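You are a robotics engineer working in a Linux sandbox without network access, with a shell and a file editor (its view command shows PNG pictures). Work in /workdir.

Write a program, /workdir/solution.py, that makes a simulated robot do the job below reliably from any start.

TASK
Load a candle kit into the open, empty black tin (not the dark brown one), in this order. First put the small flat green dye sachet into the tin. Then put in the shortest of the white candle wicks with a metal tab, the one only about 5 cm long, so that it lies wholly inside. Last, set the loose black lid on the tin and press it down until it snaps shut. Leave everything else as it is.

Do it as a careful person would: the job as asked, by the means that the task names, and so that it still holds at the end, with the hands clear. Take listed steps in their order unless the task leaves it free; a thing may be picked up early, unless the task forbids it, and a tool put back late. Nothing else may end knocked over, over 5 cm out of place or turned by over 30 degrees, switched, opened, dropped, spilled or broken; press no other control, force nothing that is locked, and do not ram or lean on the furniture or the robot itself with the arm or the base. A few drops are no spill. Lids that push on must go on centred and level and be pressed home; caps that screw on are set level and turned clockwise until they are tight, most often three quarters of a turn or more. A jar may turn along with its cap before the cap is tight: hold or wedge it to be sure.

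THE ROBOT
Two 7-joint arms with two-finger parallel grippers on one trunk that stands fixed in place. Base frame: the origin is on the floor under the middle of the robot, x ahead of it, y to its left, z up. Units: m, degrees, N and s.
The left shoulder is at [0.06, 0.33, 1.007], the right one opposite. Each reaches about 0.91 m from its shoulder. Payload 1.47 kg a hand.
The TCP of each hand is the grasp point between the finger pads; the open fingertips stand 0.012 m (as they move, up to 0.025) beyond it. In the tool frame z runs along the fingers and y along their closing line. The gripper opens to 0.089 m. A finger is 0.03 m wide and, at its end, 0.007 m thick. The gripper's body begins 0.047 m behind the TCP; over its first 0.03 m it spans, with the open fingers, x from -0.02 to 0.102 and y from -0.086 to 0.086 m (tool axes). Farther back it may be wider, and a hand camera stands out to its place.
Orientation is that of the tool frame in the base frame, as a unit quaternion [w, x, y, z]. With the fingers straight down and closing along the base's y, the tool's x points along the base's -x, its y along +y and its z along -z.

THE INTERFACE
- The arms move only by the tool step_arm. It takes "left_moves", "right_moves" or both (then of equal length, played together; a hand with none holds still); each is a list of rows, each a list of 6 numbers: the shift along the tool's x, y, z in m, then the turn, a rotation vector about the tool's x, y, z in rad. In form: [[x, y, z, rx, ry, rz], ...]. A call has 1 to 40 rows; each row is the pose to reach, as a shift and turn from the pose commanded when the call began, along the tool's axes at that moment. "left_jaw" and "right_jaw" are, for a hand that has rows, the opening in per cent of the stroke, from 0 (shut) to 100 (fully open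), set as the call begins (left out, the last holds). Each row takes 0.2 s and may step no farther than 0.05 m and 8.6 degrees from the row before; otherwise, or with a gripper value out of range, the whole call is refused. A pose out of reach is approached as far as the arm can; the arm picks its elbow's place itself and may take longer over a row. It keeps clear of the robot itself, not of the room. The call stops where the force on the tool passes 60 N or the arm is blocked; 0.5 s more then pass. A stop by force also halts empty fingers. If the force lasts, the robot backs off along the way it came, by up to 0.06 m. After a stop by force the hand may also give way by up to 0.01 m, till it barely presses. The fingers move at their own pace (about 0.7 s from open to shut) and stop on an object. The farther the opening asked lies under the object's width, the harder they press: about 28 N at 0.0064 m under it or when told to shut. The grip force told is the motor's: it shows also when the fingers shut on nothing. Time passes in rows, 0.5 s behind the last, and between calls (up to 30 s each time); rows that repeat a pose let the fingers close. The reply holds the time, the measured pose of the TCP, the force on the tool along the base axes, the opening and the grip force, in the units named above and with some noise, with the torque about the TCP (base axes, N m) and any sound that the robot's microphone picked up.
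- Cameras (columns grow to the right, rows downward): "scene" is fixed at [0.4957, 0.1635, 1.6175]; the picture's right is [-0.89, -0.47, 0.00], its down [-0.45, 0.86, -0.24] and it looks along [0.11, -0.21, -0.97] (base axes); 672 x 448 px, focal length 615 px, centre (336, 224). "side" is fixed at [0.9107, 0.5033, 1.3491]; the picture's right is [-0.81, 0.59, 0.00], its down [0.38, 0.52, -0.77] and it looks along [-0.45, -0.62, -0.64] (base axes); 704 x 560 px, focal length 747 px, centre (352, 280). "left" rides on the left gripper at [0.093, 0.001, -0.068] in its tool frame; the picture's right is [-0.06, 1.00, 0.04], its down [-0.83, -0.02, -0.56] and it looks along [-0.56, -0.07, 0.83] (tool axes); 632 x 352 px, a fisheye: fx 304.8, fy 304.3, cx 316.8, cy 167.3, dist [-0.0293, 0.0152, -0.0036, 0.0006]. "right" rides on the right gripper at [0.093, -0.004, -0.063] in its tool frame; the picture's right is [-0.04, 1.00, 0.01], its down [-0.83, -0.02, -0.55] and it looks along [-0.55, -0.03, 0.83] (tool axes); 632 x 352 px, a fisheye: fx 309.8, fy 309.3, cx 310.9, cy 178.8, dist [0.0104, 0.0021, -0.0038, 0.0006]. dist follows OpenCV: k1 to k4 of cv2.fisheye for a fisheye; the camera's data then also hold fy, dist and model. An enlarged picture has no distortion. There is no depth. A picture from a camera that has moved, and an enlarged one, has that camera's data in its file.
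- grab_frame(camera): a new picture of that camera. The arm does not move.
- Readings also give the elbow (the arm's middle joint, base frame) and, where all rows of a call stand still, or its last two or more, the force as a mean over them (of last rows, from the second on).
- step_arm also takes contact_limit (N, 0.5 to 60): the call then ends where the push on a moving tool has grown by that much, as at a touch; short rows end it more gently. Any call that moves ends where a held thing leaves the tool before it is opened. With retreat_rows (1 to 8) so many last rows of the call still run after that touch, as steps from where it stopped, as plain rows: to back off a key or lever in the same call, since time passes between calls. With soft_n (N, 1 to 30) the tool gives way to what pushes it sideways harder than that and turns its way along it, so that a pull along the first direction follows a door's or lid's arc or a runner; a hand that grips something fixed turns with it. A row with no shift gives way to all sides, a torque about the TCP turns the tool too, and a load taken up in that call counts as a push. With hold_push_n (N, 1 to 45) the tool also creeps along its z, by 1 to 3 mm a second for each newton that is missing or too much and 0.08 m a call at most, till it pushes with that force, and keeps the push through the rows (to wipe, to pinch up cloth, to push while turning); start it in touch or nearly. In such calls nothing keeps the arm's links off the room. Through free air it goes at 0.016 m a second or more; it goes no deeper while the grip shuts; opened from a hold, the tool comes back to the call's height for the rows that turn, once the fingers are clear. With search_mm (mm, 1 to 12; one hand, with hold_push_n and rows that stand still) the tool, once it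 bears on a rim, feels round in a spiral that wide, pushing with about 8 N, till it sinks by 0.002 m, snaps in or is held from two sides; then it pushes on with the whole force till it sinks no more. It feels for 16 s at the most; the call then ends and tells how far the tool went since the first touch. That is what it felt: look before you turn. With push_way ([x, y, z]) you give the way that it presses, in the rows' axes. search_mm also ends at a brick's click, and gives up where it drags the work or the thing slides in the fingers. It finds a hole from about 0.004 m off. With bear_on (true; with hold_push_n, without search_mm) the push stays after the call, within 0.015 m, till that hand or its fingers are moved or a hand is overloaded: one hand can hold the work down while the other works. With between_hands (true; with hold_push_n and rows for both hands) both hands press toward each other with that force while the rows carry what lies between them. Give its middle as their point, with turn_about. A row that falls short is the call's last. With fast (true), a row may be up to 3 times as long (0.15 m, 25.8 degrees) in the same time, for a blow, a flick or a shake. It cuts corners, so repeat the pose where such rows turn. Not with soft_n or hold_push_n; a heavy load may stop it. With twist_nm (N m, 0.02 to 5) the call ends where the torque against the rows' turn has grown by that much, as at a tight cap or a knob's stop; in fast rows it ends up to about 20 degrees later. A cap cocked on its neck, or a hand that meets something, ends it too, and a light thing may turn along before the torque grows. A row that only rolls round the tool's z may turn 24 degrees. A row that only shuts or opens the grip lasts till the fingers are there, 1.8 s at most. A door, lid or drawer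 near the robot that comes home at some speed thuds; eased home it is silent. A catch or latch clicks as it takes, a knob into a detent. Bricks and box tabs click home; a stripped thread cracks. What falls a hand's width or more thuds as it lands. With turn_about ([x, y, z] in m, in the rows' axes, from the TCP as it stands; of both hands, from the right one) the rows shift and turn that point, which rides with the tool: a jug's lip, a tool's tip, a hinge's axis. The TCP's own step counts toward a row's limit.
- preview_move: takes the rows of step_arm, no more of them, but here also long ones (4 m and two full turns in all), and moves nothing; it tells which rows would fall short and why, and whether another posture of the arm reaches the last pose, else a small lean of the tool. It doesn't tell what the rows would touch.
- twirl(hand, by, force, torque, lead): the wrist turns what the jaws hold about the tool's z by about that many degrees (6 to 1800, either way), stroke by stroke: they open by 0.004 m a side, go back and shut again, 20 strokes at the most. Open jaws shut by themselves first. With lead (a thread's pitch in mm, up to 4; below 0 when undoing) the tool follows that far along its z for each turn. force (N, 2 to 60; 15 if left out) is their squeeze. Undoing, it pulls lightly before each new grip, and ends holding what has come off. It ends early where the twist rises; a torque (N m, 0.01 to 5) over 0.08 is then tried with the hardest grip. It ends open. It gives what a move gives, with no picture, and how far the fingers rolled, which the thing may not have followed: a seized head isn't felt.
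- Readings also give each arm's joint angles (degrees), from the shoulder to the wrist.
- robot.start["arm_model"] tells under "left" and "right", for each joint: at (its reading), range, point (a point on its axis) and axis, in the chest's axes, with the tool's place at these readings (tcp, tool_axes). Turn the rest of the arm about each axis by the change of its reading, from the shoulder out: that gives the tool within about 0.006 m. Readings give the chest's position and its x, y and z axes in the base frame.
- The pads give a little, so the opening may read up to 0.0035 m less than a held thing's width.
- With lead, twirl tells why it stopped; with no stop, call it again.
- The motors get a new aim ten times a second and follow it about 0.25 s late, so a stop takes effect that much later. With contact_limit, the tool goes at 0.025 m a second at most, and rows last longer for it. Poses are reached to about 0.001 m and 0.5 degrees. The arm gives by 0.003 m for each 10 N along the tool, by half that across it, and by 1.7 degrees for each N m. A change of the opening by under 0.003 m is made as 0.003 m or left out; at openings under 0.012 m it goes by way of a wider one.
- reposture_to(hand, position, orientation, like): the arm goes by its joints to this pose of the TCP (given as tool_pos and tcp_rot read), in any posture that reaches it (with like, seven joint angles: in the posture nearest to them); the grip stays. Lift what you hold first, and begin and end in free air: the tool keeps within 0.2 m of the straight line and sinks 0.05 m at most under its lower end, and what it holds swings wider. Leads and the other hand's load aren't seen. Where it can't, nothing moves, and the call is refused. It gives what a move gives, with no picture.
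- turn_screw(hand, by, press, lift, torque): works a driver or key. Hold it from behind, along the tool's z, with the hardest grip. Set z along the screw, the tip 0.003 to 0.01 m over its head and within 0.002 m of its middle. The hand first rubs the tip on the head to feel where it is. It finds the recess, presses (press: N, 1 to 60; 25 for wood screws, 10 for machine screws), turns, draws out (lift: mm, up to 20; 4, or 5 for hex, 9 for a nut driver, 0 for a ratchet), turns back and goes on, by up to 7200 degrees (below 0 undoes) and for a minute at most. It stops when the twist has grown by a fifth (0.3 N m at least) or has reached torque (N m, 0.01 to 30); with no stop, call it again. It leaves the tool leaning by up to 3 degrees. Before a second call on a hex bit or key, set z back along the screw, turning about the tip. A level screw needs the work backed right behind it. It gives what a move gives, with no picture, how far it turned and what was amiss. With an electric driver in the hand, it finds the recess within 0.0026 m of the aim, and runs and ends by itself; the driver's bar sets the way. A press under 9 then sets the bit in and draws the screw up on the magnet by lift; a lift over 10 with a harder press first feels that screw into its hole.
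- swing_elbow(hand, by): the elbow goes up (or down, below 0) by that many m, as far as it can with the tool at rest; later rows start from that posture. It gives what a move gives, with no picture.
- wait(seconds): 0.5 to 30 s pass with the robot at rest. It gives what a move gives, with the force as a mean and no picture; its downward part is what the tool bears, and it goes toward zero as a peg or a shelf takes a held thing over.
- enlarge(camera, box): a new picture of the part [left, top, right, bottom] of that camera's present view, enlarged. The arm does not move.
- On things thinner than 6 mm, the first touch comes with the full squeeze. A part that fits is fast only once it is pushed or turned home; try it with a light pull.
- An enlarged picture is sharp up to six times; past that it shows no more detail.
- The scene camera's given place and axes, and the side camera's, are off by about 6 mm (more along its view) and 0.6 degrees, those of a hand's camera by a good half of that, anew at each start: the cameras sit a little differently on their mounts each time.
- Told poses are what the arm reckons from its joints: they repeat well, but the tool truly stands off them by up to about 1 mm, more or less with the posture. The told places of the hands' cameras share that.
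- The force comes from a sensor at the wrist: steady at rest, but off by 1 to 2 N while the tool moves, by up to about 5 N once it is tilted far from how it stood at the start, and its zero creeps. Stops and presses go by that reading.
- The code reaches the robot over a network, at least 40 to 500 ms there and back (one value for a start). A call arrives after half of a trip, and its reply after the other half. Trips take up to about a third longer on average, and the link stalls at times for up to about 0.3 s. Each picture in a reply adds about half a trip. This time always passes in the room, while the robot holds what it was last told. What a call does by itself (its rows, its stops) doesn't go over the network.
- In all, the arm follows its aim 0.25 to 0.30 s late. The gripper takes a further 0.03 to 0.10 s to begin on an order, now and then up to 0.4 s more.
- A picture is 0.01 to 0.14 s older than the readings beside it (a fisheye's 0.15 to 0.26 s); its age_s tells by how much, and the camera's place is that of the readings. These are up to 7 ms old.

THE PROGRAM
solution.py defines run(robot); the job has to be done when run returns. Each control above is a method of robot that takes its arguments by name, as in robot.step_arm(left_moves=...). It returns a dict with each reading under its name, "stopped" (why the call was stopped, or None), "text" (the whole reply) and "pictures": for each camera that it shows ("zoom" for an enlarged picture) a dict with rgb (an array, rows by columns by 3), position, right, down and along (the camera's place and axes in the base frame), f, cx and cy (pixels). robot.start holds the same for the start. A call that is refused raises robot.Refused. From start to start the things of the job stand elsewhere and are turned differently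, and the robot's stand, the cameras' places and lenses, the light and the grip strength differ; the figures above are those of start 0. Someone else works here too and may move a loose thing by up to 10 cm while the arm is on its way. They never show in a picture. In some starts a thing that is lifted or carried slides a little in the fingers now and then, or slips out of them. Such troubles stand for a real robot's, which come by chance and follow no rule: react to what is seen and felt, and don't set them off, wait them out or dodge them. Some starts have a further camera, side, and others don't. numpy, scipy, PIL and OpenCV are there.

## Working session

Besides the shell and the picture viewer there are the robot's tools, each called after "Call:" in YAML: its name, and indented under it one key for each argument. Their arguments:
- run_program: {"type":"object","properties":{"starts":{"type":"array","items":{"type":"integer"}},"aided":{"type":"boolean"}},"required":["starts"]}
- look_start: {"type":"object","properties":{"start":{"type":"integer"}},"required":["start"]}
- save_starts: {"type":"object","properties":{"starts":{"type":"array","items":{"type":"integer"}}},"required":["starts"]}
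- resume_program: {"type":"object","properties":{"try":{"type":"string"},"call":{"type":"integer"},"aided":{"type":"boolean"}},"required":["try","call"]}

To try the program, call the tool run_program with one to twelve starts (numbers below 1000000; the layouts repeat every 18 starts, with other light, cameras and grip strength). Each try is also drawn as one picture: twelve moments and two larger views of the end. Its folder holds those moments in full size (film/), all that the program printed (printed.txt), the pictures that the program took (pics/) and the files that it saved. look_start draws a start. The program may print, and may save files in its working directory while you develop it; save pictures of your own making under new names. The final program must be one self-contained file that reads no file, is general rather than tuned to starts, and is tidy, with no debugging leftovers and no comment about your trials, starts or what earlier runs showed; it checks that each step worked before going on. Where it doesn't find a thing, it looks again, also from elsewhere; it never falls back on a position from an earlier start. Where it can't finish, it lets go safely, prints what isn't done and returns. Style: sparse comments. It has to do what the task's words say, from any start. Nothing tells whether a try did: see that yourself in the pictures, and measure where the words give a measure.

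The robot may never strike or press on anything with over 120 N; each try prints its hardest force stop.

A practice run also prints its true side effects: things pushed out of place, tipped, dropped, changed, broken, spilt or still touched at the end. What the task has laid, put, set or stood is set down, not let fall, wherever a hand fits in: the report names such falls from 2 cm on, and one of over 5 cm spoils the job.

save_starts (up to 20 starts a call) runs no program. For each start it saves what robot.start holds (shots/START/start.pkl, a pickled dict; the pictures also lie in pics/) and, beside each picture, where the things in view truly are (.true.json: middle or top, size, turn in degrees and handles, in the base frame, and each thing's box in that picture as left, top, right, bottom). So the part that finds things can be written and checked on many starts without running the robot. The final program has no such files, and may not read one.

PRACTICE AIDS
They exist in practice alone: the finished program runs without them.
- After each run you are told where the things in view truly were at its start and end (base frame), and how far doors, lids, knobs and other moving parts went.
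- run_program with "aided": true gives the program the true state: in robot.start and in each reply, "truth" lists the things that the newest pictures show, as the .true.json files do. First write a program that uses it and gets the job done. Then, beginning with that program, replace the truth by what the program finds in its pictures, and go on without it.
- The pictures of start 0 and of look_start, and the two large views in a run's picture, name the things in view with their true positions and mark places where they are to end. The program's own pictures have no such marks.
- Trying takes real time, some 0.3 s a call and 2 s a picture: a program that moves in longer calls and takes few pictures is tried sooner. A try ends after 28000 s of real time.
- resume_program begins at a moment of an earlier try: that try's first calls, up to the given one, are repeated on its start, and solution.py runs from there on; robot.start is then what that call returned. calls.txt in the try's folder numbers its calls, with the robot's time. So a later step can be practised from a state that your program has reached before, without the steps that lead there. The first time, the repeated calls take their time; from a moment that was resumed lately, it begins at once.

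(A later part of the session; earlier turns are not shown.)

```bash
cd /workdir; ls; ls dev; wc -l dev/main.py; diff dev/main.py solution.py && echo same; sed -n 1,420p dev/main.py
```

```text
dev
mont.py
pics
runs
shots
solution.py
start0
D.pkl
base.py
collect.py
common.py
data.py
droop.py
droop2.py
events.py
logs.py
main.py
main_025.py
main_031.py
main_041.py
main_057.py
mk.sh
mounts.pkl
mounts2.pkl
o1.txt
pr.sh
rec.py
replay.py
sync.py
t.py
t1.py
t2.py
t3.py
t4.py
t5.py
tagpics.py
tl.py
tracer.py
tv.py
vis.py
vis2.py
x1.py
x10.py
x11.py
x12.py
x13.py
x2.py
x3.py
x4.py
x5.py
x6.py
x7.py
x8.py
x9.py
1174 dev/main.py
same
"""Loads a candle kit: the dye sachet and the short wick go into the black tin, then its lid is pressed shut."""
import contextlib
import itertools
from dataclasses import dataclass, replace

import cv2
import numpy as np
from scipy import ndimage, sparse
from scipy.optimize import least_squares
from scipy.spatial.transform import Rotation

UP = np.array([0.0, 0.0, 1.0])
LEVEL = 1 - UP
STROKE = 0.0889
REACH = 0.88
WORKSPACE = np.array([[0.2, -1.1], [1.0, 1.1]])
ELBOW_UP = [-12, -30, 0, 135, 0, 74, 0]
ATTEMPTS = 8

# Outlines, as (radius, height) circles, and full heights, in units of the thing's radius.
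OUTLINE = {"tin": [(1, 0.8), (0.958, 1.08)], "lid": [(1, 0.03), (0.965, 0.27), (0.943, 0.335)]}
HEIGHT = {"tin": 1.11, "lid": 0.35, "wick": 0.5, "sachet": 0.15}
# How a lid can rest askew on the tin: its offset and its drop below the rim, in radii, and its slope.
ASKEW = [(0.3, 0.05, 0.3), (0.6, 0.14, 0.47), (0.9, 0.29, 0.65),
         (0.75, 0.25, 1.4), (0.9, 0.37, 1), (1.2, 0.5, 0.7), (1.67, 0.66, 0.49)]


class Stuck(Exception):
    pass


# ---------------------------------------------------------------- geometry

def unit(v):
    return v / np.linalg.norm(v, axis=-1, keepdims=True)


def apart(a, b):
    return np.linalg.norm((a - b)[..., :2], axis=-1)


def heading(v):
    return np.degrees(np.arctan2(v[1], v[0]))


def toward(yaw):
    yaw = np.radians(yaw)
    return np.stack([np.cos(yaw), np.sin(yaw), 0 * yaw], -1)


def ring(middle, radius, count=36):
    return middle + radius * toward(np.linspace(0, 360, count, endpoint=False))


def grid(low, high, cell, z):
    x, y = np.meshgrid(np.arange(low[0], high[0], cell), np.arange(low[1], high[1], cell))
    return np.dstack([x, y, np.full_like(x, z)])


def fingertip(opening, x=0.0):
    """A point of the tool frame, level with the fingers' ends."""
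    beyond = np.interp(opening, [0, 0.013, 0.027, 0.045, 0.062, 0.076, 0.089],
                       [0.0241, 0.0248, 0.0248, 0.0235, 0.0204, 0.0169, 0.0121])
    return np.array([x, 0, beyond])


def outside_hand(points, opening):
    """How far points of the tool frame lie outside the hand's envelope."""
    x, y, back = points[:, 0], np.abs(points[:, 1]), fingertip(opening)[2] - points[:, 2]
    side = opening / 2 + np.interp(back, [0.005, 0.007, 0.042, 0.066], [0.007, 0.012, 0.019, 0.048])
    front = np.interp(-points[:, 2], [0.02, 0.046, 0.047], [0.016, 0.025, 0.11])
    rear = np.interp(back, [0.045, 0.07, 0.09, 0.105], [0.016, 0.025, 0.03, 0.06])
    return np.max([y - side, x - front, -x - rear, -back], 0)


@dataclass
class Pose:
    """A TCP pose: the camera's side faces `yaw`, and the fingers lean that way from straight down by `tilt`."""
    pos: np.ndarray
    yaw: float
    tilt: float

    @classmethod
    def putting(cls, tool_point, place, yaw, tilt):
        return cls(place - cls(place, yaw, tilt).rot @ tool_point, yaw, tilt)

    @property
    def rot(self):
        return Rotation.from_euler("ZXY", [self.yaw, 180, self.tilt], degrees=True).as_matrix()

    def __add__(self, shift):
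        return replace(self, pos=self.pos + shift)

    def __sub__(self, shift):
        return replace(self, pos=self.pos - shift)

    def at(self, tool_points):
        return self.pos + tool_points @ self.rot.T

    def back(self, distance):
        return self - distance * self.rot[:, 2]

    def steps_to(self, other, count):
        steps = np.linspace([*self.pos, self.yaw, self.tilt], [*other.pos, other.yaw, other.tilt], count + 1)
        return [Pose(step[:3], *step[3:]) for step in steps[1:]]


@dataclass
class Thing:
    """`pos` is the middle of the underside, `size` the length or diameter; it falls toward `yaw` by `slope`."""
    kind: str
    pos: np.ndarray
    size: float
    score: float
    yaw: float = 0.0
    width: float = 0.0
    slope: float = 0.0

    @property
    def radius(self):
        return self.size / 2

    @property
    def top(self):
        return self.pos + HEIGHT[self.kind] * self.radius * UP


@dataclass
class Grasp:
    """At `pose` the fingers end level with the thing's underside, which lies at the tool's `point`."""
    thing: Thing
    pose: Pose
    point: np.ndarray
    opening: float
    closing: float
    cost: float


# ---------------------------------------------------------------- pictures

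def blur(image, sigma):
    return cv2.GaussianBlur(image, (0, 0), sigma)


def morph(image, operation, radius):
    disc = cv2.getStructuringElement(cv2.MORPH_ELLIPSE, (2 * round(radius) + 1,) * 2)
    return cv2.morphologyEx(image, operation, disc)


def undistort(picture):
    """A hand camera's fisheye picture as a pinhole one, with the open fingers marked as hidden."""
    lens = np.array([[picture["f"], 0, picture["cx"]], [0, picture["fy"], picture["cy"]], [0, 0, 1]])
    flat = np.array([[330.0, 0, 399.5], [0, 330, 239.5], [0, 0, 1]])
    maps = cv2.fisheye.initUndistortRectifyMap(lens, np.array(picture["dist"], float), np.eye(3), flat,
                                               (800, 480), cv2.CV_32FC1)
    rgb = cv2.remap(picture["rgb"], *maps, cv2.INTER_CUBIC, borderMode=cv2.BORDER_REPLICATE)
    rows, columns = np.indices(rgb.shape[:2])
    across, below = np.abs(columns - 399.5) / 330, (rows - 239.5) / 330
    fingers = (below > 0.1) & (across > 0.24) & (across < 0.42 + 0.9 * below)
    hidden = fingers | (maps[1] < 0) | (maps[1] > len(picture["rgb"]) - 1)
    return dict(picture, rgb=rgb, f=330.0, cx=400, cy=240, hidden=hidden)


class View:
    """A pinhole picture with its camera; `mount` corrects the camera's told pose."""

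    def __init__(self, picture, mount=np.zeros(6)):
        self.rgb, self.f, self.hidden = picture["rgb"], picture["f"], picture.get("hidden", False)
        self.centre = np.array([picture["cx"], picture["cy"]]) - 0.5
        told = Rotation.from_matrix([picture[key] for key in ("right", "down", "along")])
        self.axes = (Rotation.from_rotvec(mount[3:]) * told).as_matrix()
        self.pos = picture["position"] + mount[:3] @ self.axes

    def project(self, points):
        v = (points - self.pos) @ self.axes.T
        return v[..., :2] / np.maximum(v[..., 2:], 1e-3) * self.f + self.centre

    def rays(self, pixels):
        return unit(np.c_[(pixels - self.centre) / self.f, np.ones(len(pixels))] @ self.axes)

    def sample(self, points, image=None):
        """The picture's values at a 2-D array of points, NaN where it doesn't show them."""
        image = (self.rgb if image is None else image).astype(np.float32)
        image[self.hidden] = np.nan
        return cv2.remap(image, self.project(points).astype(np.float32), None, cv2.INTER_LINEAR,
                         borderValue=(np.nan,) * 4)


class Plan:
    """A view redrawn to scale on a level plane: columns run along x, rows along y."""

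    def __init__(self, view, z, cell=None):
        self.cell = cell or np.clip((view.pos[2] - z) / view.f, 0.0003, 0.0008)
        coarse = grid(*WORKSPACE, 0.01, z)
        shown = coarse[np.isfinite(view.sample(coarse)[..., 0]), :2]
        shown = shown if len(shown) else WORKSPACE[:1]
        self.low = shown.min(0) - 0.01
        rgb = view.sample(grid(self.low, shown.max(0) + 0.01, self.cell, z))
        self.seen = ndimage.binary_erosion(np.isfinite(rgb[..., 0]))
        self.rgb = np.nan_to_num(rgb)

    def filter(self, image, operation, radius):
        return morph(image, operation, radius / self.cell)

    def patches(self, mask, shortest, longest):
        """For each wholly seen patch of about that extent: its cells, the cells round it, and its points."""
        _, labels, stats, _ = cv2.connectedComponentsWithStats(mask.astype(np.uint8))
        sides, margin = stats[1:, 2:4] * self.cell, round(0.01 / self.cell)
        for label in 1 + np.flatnonzero((np.hypot(*sides.T) > shortest) & (sides.max(1) < longest)):
            left, top, width, height, _ = stats[label]
            corner = np.maximum([top - margin, left - margin], 0)
            patch = labels[corner[0]:top + height + margin, corner[1]:left + width + margin] == label
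            gap = ndimage.distance_transform_edt(~ndimage.binary_fill_holes(patch)) * self.cell
            inside, around = np.argwhere(gap == 0) + corner, np.argwhere((gap > 0.003) & (gap < 0.007)) + corner
            if len(around) and self.seen[tuple((np.argwhere(gap < 0.004) + corner).T)].all():
                yield tuple(inside.T), tuple(around.T), self.low + self.cell * inside[:, ::-1]


# ---------------------------------------------------------------- surveying

def tracks(pictures):
    """Features seen in three or more pictures: picture index, pixel and track number of each sighting."""
    sift = cv2.SIFT_create(1200, contrastThreshold=0.012, enable_precise_upscale=True)
    found = [sift.detectAndCompute(cv2.cvtColor(p["rgb"], cv2.COLOR_RGB2GRAY), None) for p in pictures]
    pixel = np.array([key.pt for keys, _ in found for key in keys])
    owner = np.array([i for i, (keys, _) in enumerate(found) for _ in keys])
    first, views, links = np.searchsorted(owner, range(len(found))), [View(p) for p in pictures], []
    for i, j in itertools.combinations(np.flatnonzero(np.bincount(owner) > 1), 2):
        pairs = cv2.BFMatcher().knnMatch(found[i][1], found[j][1], k=2)
        a, b = np.array([(m.queryIdx + first[i], m.trainIdx + first[j]) for m, n in pairs
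                         if m.distance < 0.75 * n.distance], int).reshape(-1, 2).T
        normal = unit(np.cross(views[i].rays(pixel[a]), views[j].rays(pixel[b])))
        meet = np.abs(normal @ (views[i].pos - views[j].pos)) < 0.015
        links.append(np.c_[a, b][meet & (np.linalg.norm(pixel[a] - pixel[b], axis=1) > 3)])
    links = np.concatenate(links)
    graph = sparse.coo_matrix((np.ones(len(links)), links.T), (len(pixel),) * 2)
    track = sparse.csgraph.connected_components(graph, directed=False)[1]
    keep = np.bincount(np.unique(np.c_[track, owner], axis=0)[:, 0])[track] >= 3
    return owner[keep], pixel[keep], np.unique(track[keep], return_inverse=True)[1]


def calibrate(pictures):
    """The mounting error of a hand camera: the one with which its pictures agree best."""
    owner, pixel, track = tracks(pictures)
    spread = np.r_[[0.003] * 3, [0.006] * 3]

    def misses(mount):
        origin, ray = np.zeros((2, len(pixel), 3))
        for i, picture in enumerate(pictures):
            view = View(picture, mount)
            origin[owner == i], ray[owner == i] = view.pos, view.rays(pixel[owner == i])
        across = np.eye(3) - ray[:, :, None] * ray[:, None, :]
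        a, b = np.tile(1e-9 * np.eye(3), (track.max() + 1, 1, 1)), np.zeros((track.max() + 1, 3, 1))
        np.add.at(a, track, across)
        np.add.at(b, track, across @ origin[..., None])
        points = np.linalg.solve(a, b)[..., 0]
        return (across @ unit(points[track] - origin)[..., None])[..., 0]

    mount = np.zeros(6)
    for limit in (0.03, 0.006, 0.003):
        good = ndimage.maximum(np.linalg.norm(misses(mount), axis=1), track, track) < limit
        mount = spread * least_squares(lambda x: np.r_[misses(x * spread)[good].ravel() / 0.002, x],
                                       mount / spread, loss="soft_l1").x
    return mount


def table_height(views, middle):
    """The height at which the views agree best on the table's faint grain, or None if they don't agree."""
    grains = []
    for view in views:
        grey = view.rgb.mean(2, np.float32)
        grain = blur(np.log(grey + 25), 1.5) - blur(np.log(grey + 25), 4)
        faint = ndimage.maximum_filter(np.abs(grain), 17) < 0.032
        grains.append(grain * faint * (grey > 0.6 * np.median(grey)))
    heights = middle[2] + np.arange(-0.2, 0.2, 0.002)
    points, agreement = grid(middle - 0.3, middle + 0.3, 0.003, 0), []
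    for height in heights:
        samples = np.nan_to_num([view.sample(points + height * UP, grain) for view, grain in zip(views, grains)])
        agreement.append((samples.sum(0) ** 2).sum() / ((samples ** 2).sum() + 1e-9) - 1)
    return heights[np.argmax(agreement)] if max(agreement) > 0.5 else None


def relief(views, middle):
    """Points on the edges and markings of whatever stands on the table, by a sweep over heights."""
    details = []
    for view in views:
        image = np.log(view.rgb.astype(np.float32) + 25)
        detail = blur(image, 0.8) - blur(image, 2.5)
        details.append(detail / np.sqrt(blur((detail ** 2).sum(2), 4) + 0.012 ** 2)[..., None])
    heights = middle[2] + np.arange(-0.006, 0.13, 0.002)
    points, agreement = grid(middle - 0.28, middle + 0.28, 0.0013, 0), []
    for height in heights:
        samples = np.array([view.sample(points + height * UP, detail) for view, detail in zip(views, details)])
        count = np.isfinite(samples[..., 0]).sum(0)
        samples[~np.isfinite(samples)] = 0
        own, total = np.einsum("vijc,vijc->ij", samples, samples), samples.sum(0)
        shared = blur(np.einsum("ijc,ijc->ij", total, total) - own, 2.5)
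        agreement.append((shared / (count - 1).clip(2) / (blur(own, 2.5) + 0.15 * count.clip(4)))[::2, ::2])
    agreement = np.array(agreement)
    peak = (agreement > 0.5) & (agreement >= ndimage.maximum_filter1d(agreement, 15, axis=0))
    backed = ndimage.uniform_filter(peak.astype(np.float32), 5) > 10 / 5 ** 3
    level, row, column = np.nonzero(peak & backed & (heights > middle[2] + 0.007)[:, None, None])
    return points[2 * row, 2 * column] + heights[level, None] * UP


def bare_table(view, places):
    """The picture's pixels that have the colour which prevails round the given places."""
    samples = view.sample(np.array([ring(place, 0.05) for place in places])).reshape(-1, 3)
    samples = samples[np.isfinite(samples[:, 0])]
    if not len(samples):
        return np.full(view.rgb.shape[:2], np.nan)
    table, rgb = np.median(samples, 0) + 5, blur(view.rgb, 1) + 5.0
    hue = table / table.sum()
    off = np.linalg.norm(rgb / rgb.sum(2, keepdims=True) - hue, axis=2)
    return (off < 0.55 * np.linalg.norm(hue - 1 / 3)) & (rgb.sum(2) > 0.55 * table.sum())


# ---------------------------------------------------------------- finding things

def distinct(things):
    kept = []
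    for thing in sorted(things, key=lambda thing: -thing.score):
        if all(apart(thing.pos, other.pos) > 0.02 for other in kept):
            kept.append(thing)
    return kept


def find_discs(view, z, kind):
    """Black discs of the size of the tin and its lid, taken for `kind` and to stand at height z."""
    plan = Plan(view, z + 0.03 * HEIGHT[kind], 0.0015)
    value = plan.rgb.max(2)
    around = cv2.dilate(cv2.medianBlur(value.astype(np.uint8), 15), np.ones((55, 55))) + 1.0
    black = np.clip((0.36 - value / around) / 0.12, 0, 1) * plan.seen
    other = (1 - black) * plan.seen * (value > 30)
    distance = np.hypot(*np.mgrid[-32:33, -32:33]) * plan.cell

    def share(image, inner, outer):
        band = ((distance >= inner) & (distance < outer)).astype(np.float32)
        return cv2.filter2D(image.astype(np.float32), -1, band / band.sum(), borderType=cv2.BORDER_CONSTANT)

    radii = np.arange(0.025, 0.043, 0.0015)
    scores = np.array([share(black, r - 0.012, r - 0.001) ** 2 * share(other, r + 0.002, r + 0.007) for r in radii])
    neutral = share(np.abs(plan.rgb[..., 0] - plan.rgb[..., 2]) < 14, 0.018, 0.027) > 0.5
    score = scores.max(0)
    peaks = np.argwhere((score > 0.38) & (score >= ndimage.maximum_filter(score, 9)) & neutral)
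    return distinct(Thing(kind, np.r_[plan.low + plan.cell * np.array([column, row]), z],
                          2 * radii[scores[:, row, column].argmax()], score[row, column]) for row, column in peaks)


def fit_round(view, thing, shift=0.005, rise=0.0, growth=0.003, lean=0.0, band=0.008):
    """Fits the tin or lid to its outline, within about these bounds; the score is the share of it that is seen."""
    step = 0.5 * np.linalg.norm(thing.top - view.pos) / view.f
    radii = thing.radius + np.arange(-band - 0.008, band + 0.012, step)
    points = np.stack([ring(thing.top, radius, 120) for radius in radii], 1)
    rays = unit(points - view.pos)
    brightening = np.nan_to_num(ndimage.gaussian_filter1d(view.sample(points, view.rgb.max(2)), 2, axis=1, order=1))
    spread = np.array([shift, shift, rise, growth, lean, lean])

    def beyond(rays, x):
        change = x * spread
        radius, axis = thing.radius + change[3], unit(np.r_[change[4:], 1] + thing.slope * toward(thing.yaw))
        reach, gaps = rays / (rays @ axis)[..., None], []
        for size, height in OUTLINE[thing.kind]:
            middle = thing.pos + change[:3] + axis * height * radius - view.pos
            gaps.append(np.linalg.norm(reach * (middle @ axis) - middle, axis=-1) - size * radius)
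        return np.min(gaps, 0)

    x = np.zeros(6)
    for width in (band, band / 2, max(0.0015, 4 * step)):
        near = brightening * (np.abs(beyond(rays, x)) < width)
        edge = rays[np.arange(len(rays)), near.argmax(1)][near.max(1) > 3]
        x = least_squares(lambda x: np.r_[beyond(edge, x) / max(width / 8, step), x], x, loss="cauchy").x
    score = (np.abs(beyond(edge, x)) < max(0.0005, 2 * step)).sum() / len(rays)
    fall = thing.slope * toward(thing.yaw)[:2] + lean * x[4:]
    return Thing(thing.kind, thing.pos + (x * spread)[:3], thing.size + 2 * x[3] * growth, score,
                 heading(fall), slope=np.linalg.norm(fall))


def fit_askew(view, tin, lid):
    """The lid, if it lies off-centre on the tin's rim, hangs from it or leans on it."""
    guesses = [replace(lid, pos=tin.top + tin.radius * (offset * toward(yaw) - drop * UP), yaw=yaw, slope=slope)
               for yaw in range(0, 360, 15) for offset, drop, slope in ASKEW]
    fits = [fit_round(view, guess, growth=0.0005, lean=0.08) for guess in guesses]
    return max((fit for fit in fits if fit.score > 0.5 and 0.2 < apart(fit.pos, tin.pos) / tin.radius < 1.9),
               key=lambda fit: fit.score, default=None)


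def find_sachets(view, z):
    """Filled rectangles of some 3 cm that are greener than what lies round them."""
    plan = Plan(view, z + 0.002)
    rgb, found = blur(plan.rgb, 0.0005 / plan.cell) + 5, []
    for share, lowest in ((rgb[..., 1] / rgb.sum(2), 0.34), (rgb[..., 1] / rgb[..., :2].sum(2), 0.42)):
        share = plan.filter(plan.filter(share, cv2.MORPH_CLOSE, 0.001), cv2.MORPH_OPEN, 0.002)
        for level in lowest + np.arange(0, 0.13, 0.01):
            for inside, around, points in plan.patches(share > level, 0.03, 0.06):
                middle, sides, yaw = cv2.minAreaRect(points.astype(np.float32))
                fill = len(points) * plan.cell ** 2 / np.prod(np.add(sides, plan.cell))
                red, green, blue = np.median(rgb[inside], 0)
                contrast = min(np.median(share[inside]) - level, level - np.percentile(share[around], 70))
                score = contrast * fill ** 4
                if (min(sides) > 0.02 and 0.026 < max(sides) < 0.046 and fill > 0.75 and score > 0.006
                        and 0.68 < green / red < 1.3 and blue < 0.78 * green and green > 40):
                    found.append(Thing("sachet", np.r_[middle, z], max(sides), score,
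                                       yaw + 90 * (sides[1] > sides[0]), min(sides)))
    return distinct(found)


def find_wicks(view, z):
    """Thin pale lines of some 5 cm with both ends free."""
    plan = Plan(view, z + 0.003)
    rgb, found = np.log(blur(plan.rgb, max(0.0004 / plan.cell, 1.1)) + 30), []
    ridge = plan.filter(rgb[..., 1:].min(2) - 0.6 * rgb[..., 0], cv2.MORPH_TOPHAT, 0.0035)
    for level in 0.035 * 1.4 ** np.arange(8):
        for inside, around, points in plan.patches(ridge > level, 0.033, 0.064):
            axes = np.linalg.svd(points - points.mean(0), full_matrices=False)[2]
            along, across = axes @ (points - points.mean(0)).T
            curve = np.polyfit(along, across, 2)
            length, width, bow = np.ptp(along), 4 * np.median(np.abs(across - np.polyval(curve, along))), abs(curve[0])
            clutter = np.percentile(np.abs(rgb[around] - np.median(rgb[around], 0)).max(1), 80)
            contrast = min(np.median(ridge[inside]) - level, level - np.percentile(ridge[around], 97))
```

```bash
cd /workdir; sed -n 420,800p dev/main.py
```

```text
            contrast = min(np.median(ridge[inside]) - level, level - np.percentile(ridge[around], 97))
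            score = contrast / (clutter + 0.05) ** 2 * np.exp(-((length - 0.048) / 0.02) ** 2) * min(1, 0.2 + bow / 6)
            _, green, blue = colour = np.median(plan.rgb[inside], 0)
            white = green > 0.85 * blue and (plan.cell > 0.0004 or colour.min() > 0.55 * colour.max())
            if white and 0.033 < length < 0.064 and width < 0.005 and bow < 13 and score > 0.25:
                middle = points.mean(0) + axes[0] * (along.min() + along.max()) / 2
                found.append(Thing("wick", np.r_[middle, z], length, score, heading(axes[0])))
    return distinct(found)


def find_crumbs(view, thing):
    """The middles of the small pale grains that lie on the table round a thing."""
    plan, crumbs = Plan(view, thing.pos[2] + 0.002), []
    pale = np.log(blur(plan.rgb[..., 2], 1) + 30)
    table = np.median(pale[plan.seen])
    for inside, around, points in plan.patches(plan.filter(pale, cv2.MORPH_TOPHAT, 0.004) > 0.15, 0.001, 0.009):
        crumb = np.r_[points.mean(0), thing.pos[2] + extent(points) / 2]
        along, across = np.abs(toward(thing.yaw + np.array([0, 90])) @ (crumb - thing.pos))
        beside = along > thing.radius or across > thing.width / 2
        if beside and pale[inside].max() > max(np.percentile(pale[around], 80), table) + 0.26:
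            crumbs.append(crumb)
    return np.reshape(crumbs, (-1, 3))


def find(kind, view, z):
    if kind in OUTLINE:
        return find_discs(view, z, kind)
    return find_sachets(view, z) if kind == "sachet" else find_wicks(view, z)


def contents(view, tin):
    """What shows inside a round outline: the green area, and the points of the longest pale line."""
    cell = 0.0004
    points = grid(tin.pos - 1.2 * tin.radius, tin.pos + 1.2 * tin.radius, cell, tin.pos[2] + 0.007)
    _, green, blue = blur(np.nan_to_num(view.sample(points)), 1.2).transpose(2, 0, 1)
    within = apart(points, tin.pos) < 0.93 * tin.radius
    dye = within & (green - blue > np.percentile((green - blue)[within], 20) + 8)
    pale = within & (morph(np.log(blue + 10), cv2.MORPH_TOPHAT, 7) > 0.22) & (blue > 0.55 * green)
    labels, count = ndimage.label(ndimage.binary_opening(pale, np.ones((3, 3))))
    lines = [points[labels == label + 1] for label in range(count)]
    return dye.sum() * cell ** 2, max(lines, key=extent, default=tin.pos[None])


def extent(points):
    return 2 * cv2.minEnclosingCircle(points[:, :2].astype(np.float32))[1]


# ---------------------------------------------------------------- the arms

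class Arm:
    """One arm with its hand camera. `pose` is where it was last told to go."""

    def __init__(self, robot, name):
        self.robot, self.name, self.reply, self.sounds = robot, name, robot.start, ""
        self.shoulder = np.add(robot.start["chest position"], robot.start["arm_model"][name]["point"][0])
        self.lens, self.mount = robot.start["pictures"][name], None
        pos, rot = self.measured()
        camera = View(self.lens)
        self.eye, self.eye_axes = (camera.pos - pos) @ rot, camera.axes @ rot
        rest = np.array([0.38, 0.4 * np.sign(self.shoulder[1]), pos[2]])
        self.rest = Pose(rest, self.facing(rest), 0)
        self.pose = self.rot = None

    def read(self, key):
        return np.array(self.reply[f"{self.name}_{key}"])

    def measured(self):
        return self.read("tool_pos"), Rotation.from_quat(np.roll(self.read("tcp_rot"), -1)).as_matrix()

    def where(self, tool_points):
        pos, rot = self.measured()
        return pos + tool_points @ rot.T

    def in_tool(self, place):
        pos, rot = self.measured()
        return (place - pos) @ rot

    def facing(self, place):
        return heading(place - self.shoulder)

    def slack(self, pose):
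        """How much farther the wrist could be from the shoulder at this pose."""
        axis = pose.rot[:, 2]
        wrist = pose.pos - 0.247 * axis - self.shoulder
        return 0.649 - np.hypot(wrist @ axis, np.linalg.norm(np.cross(wrist, axis)) - 0.076)

    def upright(self, tool_point, place, tilt=0):
        """The pose that puts a tool point at a place, leaning out no more than the reach calls for."""
        poses = [Pose.putting(tool_point, place, self.facing(place), t) for t in range(tilt, 42, 2)]
        return next((pose for pose in poses if self.slack(pose) > 0.015), poses[-1])

    def viewpoint(self, place, yaw, tilt):
        pose = Pose.putting(self.eye, place, yaw, tilt)
        while self.slack(pose) < 0.02 and apart(pose.pos, self.shoulder) > 0.3:
            pose += -0.01 * toward(self.facing(pose.pos))
        return pose

    def park(self):
        if self.pose is self.rest:
            return
        if self.pose is not None:
            rise = self.rest.pos[2] - 0.05 - self.pose.pos[2]
            self.move(self.pose + rise * UP - 0.08 * toward(self.facing(self.pose.pos)))
        turn = np.roll(Rotation.from_matrix(self.rest.rot).as_quat(), 1)
        self.reply = self.robot.reposture_to(hand=self.name, position=self.rest.pos.tolist(),
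                                             orientation=turn.tolist(), like=ELBOW_UP)
        self.pose, self.rot = self.rest, self.rest.rot

    def move(self, goal, opening=None, step=0.04, settle=0, **options):
        """Goes straight to the goal and tells whether it got there."""
        turn = np.hypot(goal.yaw - self.pose.yaw, goal.tilt - self.pose.tilt)
        if turn > 120:
            return all(self.move(pose, opening, step, settle, **options) for pose in self.pose.steps_to(goal, 2))
        start, count = self.pose, np.ceil(max(np.linalg.norm(goal.pos - self.pose.pos) / step, turn / 7))
        poses = start.steps_to(goal, int(np.clip(count, 1, 40 - settle))) + [goal] * settle
        options[f"{self.name}_moves"] = [
            np.r_[(pose.pos - start.pos) @ self.rot, Rotation.from_matrix(self.rot.T @ pose.rot).as_rotvec()].tolist()
            for pose in poses]
        if opening is not None:
            options[f"{self.name}_jaw"] = float(np.clip(100 * opening / STROKE, 0, 100))
        self.reply = self.robot.step_arm(**options)
        self.sounds += str(self.reply.get("heard", ""))
        if not self.reply["stopped"] and "out of reach" not in self.reply["text"]:
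            self.pose, self.rot = goal, goal.rot
            return True
        self.adopt_measured_pose()
        return False

    def adopt_measured_pose(self):
        pos, self.rot = self.measured()
        yaw = self.pose.yaw + (heading(self.rot[:, 0]) - self.pose.yaw + 180) % 360 - 180
        self.pose = Pose(pos, yaw, np.degrees(np.arcsin(self.rot[2, 0])))

    def shove(self, way):
        """Pushes that way as hard as the arm can, then backs off."""
        self.move(self.pose, settle=11, hold_push_n=45, push_way=(way @ self.rot).tolist())
        self.move(self.pose - 0.05 * way, step=0.002, settle=3)
        self.adopt_measured_pose()

    def ease(self, goal, step=0.002, force=3):
        return self.move(goal, step=step, contact_limit=force)

    def set_jaws(self, opening):
        self.move(self.pose, opening, settle=4)

    def wide_view(self):
        return undistort(self.robot.grab_frame(camera=self.name)["pictures"][self.name])

    def enlarged(self, middle, half):
        size = np.array(self.lens["rgb"].shape[1::-1])
        half = min(half, size[1] / 2)
        middle = np.clip(middle, half, size - half)
        box = np.r_[middle - half, middle + half].round().astype(int).tolist()
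        return self.robot.enlarge(camera=self.name, box=box)["pictures"]["zoom"]

    def view_of(self, place, radius):
        v = self.eye_axes @ (self.in_tool(place) - self.eye)
        distance, f = np.linalg.norm(v), self.lens["f"]
        middle = unit(v[:2]) * np.arccos(v[2] / distance) * f + [self.lens["cx"], self.lens["cy"]]
        return View(self.enlarged(middle, np.arctan(radius / distance) * f), self.mount)


# ---------------------------------------------------------------- the job

class Job:
    def __init__(self, robot):
        self.robot = robot
        self.arms = [Arm(robot, "left"), Arm(robot, "right")]
        self.overhead = min(arm.rest.pos[2] for arm in self.arms) + 0.06
        self.middle = np.array([0.65, 0, self.overhead - 0.36])
        self.clutter, self.ground = np.zeros((0, 3)), []
        self.known, self.seen_by, self.view, self.held = {}, {}, None, None
        self.chance = np.random.default_rng(0)

    @property
    def table(self):
        return self.middle[2]

    def set_table(self, z):
        for thing in self.known.values():
            thing.pos = thing.pos + (z - self.table) * UP
        self.middle[2] = z

    # ---- looking

    def fixed_views(self):
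        self.arm.park()
        for name in ("scene", "side"):
            if name in self.robot.start["pictures"]:
                yield View(self.robot.grab_frame(camera=name)["pictures"][name])

    def sweeping_views(self):
        for aside, ahead in itertools.product((0, 0.2, -0.2), (-0.08, 0.1)):
            place = np.r_[self.middle[:2] + [ahead, aside], self.overhead]
            self.use(min(self.arms, key=lambda arm: apart(arm.shoulder, place) - 0.15 * (arm is self.arm)), place)
            self.travel(self.arm.viewpoint(place, self.arm.facing(place), 30), STROKE)
            yield View(self.arm.wide_view(), self.arm.mount)

    def sightings(self, kind, view, within=0.45):
        return [thing for thing in find(kind, view, self.table) if apart(thing.pos, self.middle) < within
                and min(apart(thing.pos, arm.shoulder) for arm in self.arms) < REACH]

    def take_stock(self):
        for arm in self.arms:
            arm.park()
        for view in self.fixed_views():
            things = [thing for kind, count in (("lid", 2), ("sachet", 1), ("wick", 1))
                      for thing in self.sightings(kind, view, np.inf)[:count]]
            if things:
                self.middle = np.median([thing.pos for thing in things], 0)
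            if len(things) > 2:
                break
        places = np.array([thing.pos for thing in things if apart(thing.pos, self.middle) < 0.35] or [self.middle])
        self.use(min(self.arms, key=lambda arm: apart(places, arm.shoulder).max()), *places)

    def use(self, arm, *places):
        if arm is not self.arm:
            self.arm.park()
            self.arm = arm
        if arm.mount is None:
            self.survey(np.array([*places, *(thing.pos for thing in self.known.values())]))

    def survey(self, places):
        """Calibrates the hand's camera and maps the table from six viewpoints."""
        arm, wide, narrow = self.arm, [], []
        middle = (places.min(0) + places.max(0)) / 2 * LEVEL
        yaw = arm.facing(middle)
        for onward in (0.05, 0.12, -0.03):
            for ahead, aside, turn, tilt in ((0, 0.09, 70, 15), (0, 0.07, 0, 34), (-0.08, 0, 0, 42),
                                             (0.05, 0, 0, 34), (0, -0.07, 0, 34), (0, -0.09, -70, 15)):
                place = middle + (onward + ahead) * toward(yaw) + aside * toward(yaw + 90) + self.overhead * UP
                arm.move(arm.viewpoint(place, yaw + turn, tilt), STROKE, settle=4)
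                wide.append(arm.wide_view())
                narrow.append(arm.enlarged([arm.lens["cx"], arm.lens["cy"]], np.inf))
            arm.mount = calibrate(narrow)
            z = table_height([View(picture, arm.mount) for picture in narrow], middle + self.table * UP)
            if z is not None:
                break
        else:
            raise Stuck("the table's height could not be measured")
        if not self.ground:
            self.set_table(z)
        views = [View(picture, arm.mount) for picture in wide]
        self.clutter = np.r_[self.clutter, relief(views, middle + 0.03 * toward(yaw) + self.table * UP)]
        self.ground += [(view, bare_table(view, places * LEVEL + self.table * UP)) for view in views]
        for thing in self.known.values():
            self.remember(thing)

    def remember(self, thing):
        self.known[thing.kind] = thing
        own = (apart(self.clutter, thing.pos) < thing.radius + 0.009) & (self.clutter[:, 2] < thing.top[2] + 0.01)
        self.clutter = self.clutter[~own]

    def look_down(self, place, offset=0.0):
        arm, yaw = self.arm, self.arm.facing(place)
        self.travel(arm.viewpoint(place * LEVEL + (self.table + 0.23) * UP - offset * toward(yaw), yaw, 28), STROKE)
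        return arm.view_of(place, 0.085)

    def measure(self, view, guess):
        things = find(guess.kind, view, guess.pos[2])
        if guess.kind in OUTLINE:
            things = [fit for fit in (fit_round(view, disc) for disc in things) if fit.score > 0.4]
        things = [thing for thing in things if apart(thing.pos, guess.pos) < 0.05]
        return max(things, key=lambda thing: thing.score, default=None)

    def confirm(self, thing):
        """Looks from aside: what isn't at the height it is taken for, as the lid for the tin, then seems to shift."""
        arm = self.arm
        self.travel(arm.pose + 0.08 * toward(arm.facing(thing.pos) + 100))
        view = arm.view_of(thing.pos, 0.085)
        if thing.kind in OUTLINE:
            again = fit_round(view, thing)
            return again.score > 0.35 and apart(again.pos, thing.pos) < 0.0035
        again = self.measure(view, thing)
        return again is not None and apart(again.pos, thing.pos) < 0.007

    def inspect(self, guess):
        for offset in (0, 0.06):
            view = self.look_down(guess.pos, offset)
            thing = self.measure(view, guess)
            if thing and apart(thing.pos, guess.pos) > 0.025:
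                view = self.look_down(thing.pos, offset)
                thing = self.measure(view, thing)
            if thing:
                self.view, last = view, self.known.get(thing.kind)
                familiar = last and apart(thing.pos, last.pos) < 0.02
                return thing if familiar or self.confirm(thing) else None

    def guesses(self, kind):
        if kind in self.known:
            yield self.known[kind]
        else:
            agreed = [thing for view, _ in self.ground[-5:-1] for thing in self.sightings(kind, view)]
            yield from distinct(replace(thing, score=self.likelihood(thing, agreed)) for thing in agreed)[:1]
        for view in itertools.chain(self.fixed_views(), self.sweeping_views(), self.fixed_views()):
            yield from self.sightings(kind, view)[:3]

    def likelihood(self, thing, sightings):
        support = sum(other.score for other in sightings if apart(other.pos, thing.pos) < 0.015)
        if thing.kind in OUTLINE:
            heights = self.clutter[apart(self.clutter, thing.pos) < thing.radius + 0.005, 2] - self.table
            if (np.sum(np.abs(heights - 0.032) < 0.011) > 40) != (thing.kind == "tin"):
                support *= 0.1
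        return support

    def locate(self, kind):
        """Finds a thing and measures it from close by, with the arm that suits it."""
        for guess in self.guesses(kind):
            taken = [thing.pos for other, thing in self.known.items() if other in OUTLINE and other != kind]
            if guess is not self.known.get(kind) and any(apart(guess.pos, pos) < 0.025 for pos in taken):
                continue
            self.use(min(self.arms, key=lambda arm: self.effort(arm, guess)), guess.pos)
            thing = self.inspect(guess)
            if thing:
                self.seen_by[kind] = self.arm
                self.remember(thing)
                return thing
        raise Stuck(f"the {kind} was not found")

    # ---- planning

    def walls(self, skip):
        rounds = [thing for kind, thing in self.known.items() if kind in OUTLINE and kind != skip]
        rings = [ring(place, thing.radius) for thing in rounds for place in np.linspace(thing.pos, thing.top, 3)]
        return np.reshape(rings, (-1, 3))

    def hemmed_in(self, grasp):
        points = (self.walls(grasp.thing.kind) - grasp.pose.pos) @ grasp.pose.rot
        return np.any(outside_hand(points, grasp.opening) < 0)

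    def crowding(self, poses, opening, skip):
        """How much of what stands on the table lies in the way of the hand and its load."""
        points, total = np.r_[self.clutter, self.walls(skip)], 0
        for pose in poses:
            gap = outside_hand((points - pose.pos) @ pose.rot, opening)
            if self.held:
                load = pose.at(self.held.point)
                beside = apart(points, load) - self.held.thing.radius
                gap = np.minimum(gap, np.maximum(beside, np.abs(points[:, 2] - load[2] - 0.006) - 0.008))
            total += np.clip(1 - gap / 0.003, 0, 3).sum()
        return total

    def covered(self, points):
        """The share of these places at which something other than bare table was seen."""
        points = (points * LEVEL + self.table * UP).reshape(1, -1, 3)
        votes = np.concatenate([view.sample(points, bare) for view, bare in self.ground])
        return np.mean(np.nansum(votes, 0) < 0.6 * np.isfinite(votes).sum(0))

    def cramped(self, thing, place):
        near = sum(max(other.radius + thing.radius + 0.04 - apart(place, other.pos), 0)
                   for kind, other in self.known.items() if kind != thing.kind)
        far = max(apart(place, self.arm.shoulder), 0.75)
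        return 3 * self.covered(ring(place, thing.radius + 0.01)) + 50 * near + 20 * far

    def strain(self, arm, pose):
        stretch = np.interp(arm.slack(pose), [-1, 0, 0.006, 0.025], [1000, 30, 1, 0])
        return stretch + np.interp(abs(pose.yaw - arm.facing(pose.pos)), [30, 95, 115], [0, 0.5, 30])

    def grasps(self, arm, thing):
        if thing.kind == "sachet":
            ways = [(turn, tilt, -0.012, span, span + 0.009, 0.4 * span, cost + abs(tilt - 25) / 10)
                    for turns, span, cost in (((90, 270), thing.size, 0), ((0, 180), thing.width, 1))
                    for turn in turns for tilt in (18, 25, 32)]
        elif thing.kind == "wick":
            ways = [(turn, tilt, 0, 0.005, opening, 0, cost + tilt / 6) for turn in (0, 180) for tilt in (0, 8, 15)
                    for opening, cost in ((0.024, 0), (0.016, 0.5), (0.0125, 1.2))]
        else:
            ways = [(turn, tilt, -0.011, thing.size, thing.size + 0.014, thing.size - 0.009, abs(tilt - 28) / 12)
                    for turn in range(0, 360, 12) for tilt in (28, 34, 40)]
        facing = arm.facing(thing.pos)
        for turn, tilt, x, span, opening, closing, cost in ways:
            yaw = facing + (thing.yaw + turn - facing + 180) % 360 - 180
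            if abs(yaw - facing) < 115:
                pose = Pose.putting(fingertip(span, x), thing.pos, yaw, tilt)
                pose += (thing.pos - pose.at(fingertip(span, -0.0155))) * UP
                if thing.kind == "sachet":  # A hand turned across the arm rolls as it bears on the table.
                    cost += max(abs(yaw - facing) - 35, 0) / 12
                cost += self.strain(arm, pose)
                yield Grasp(thing, pose, (thing.pos - pose.pos) @ pose.rot, opening, closing, cost)
```

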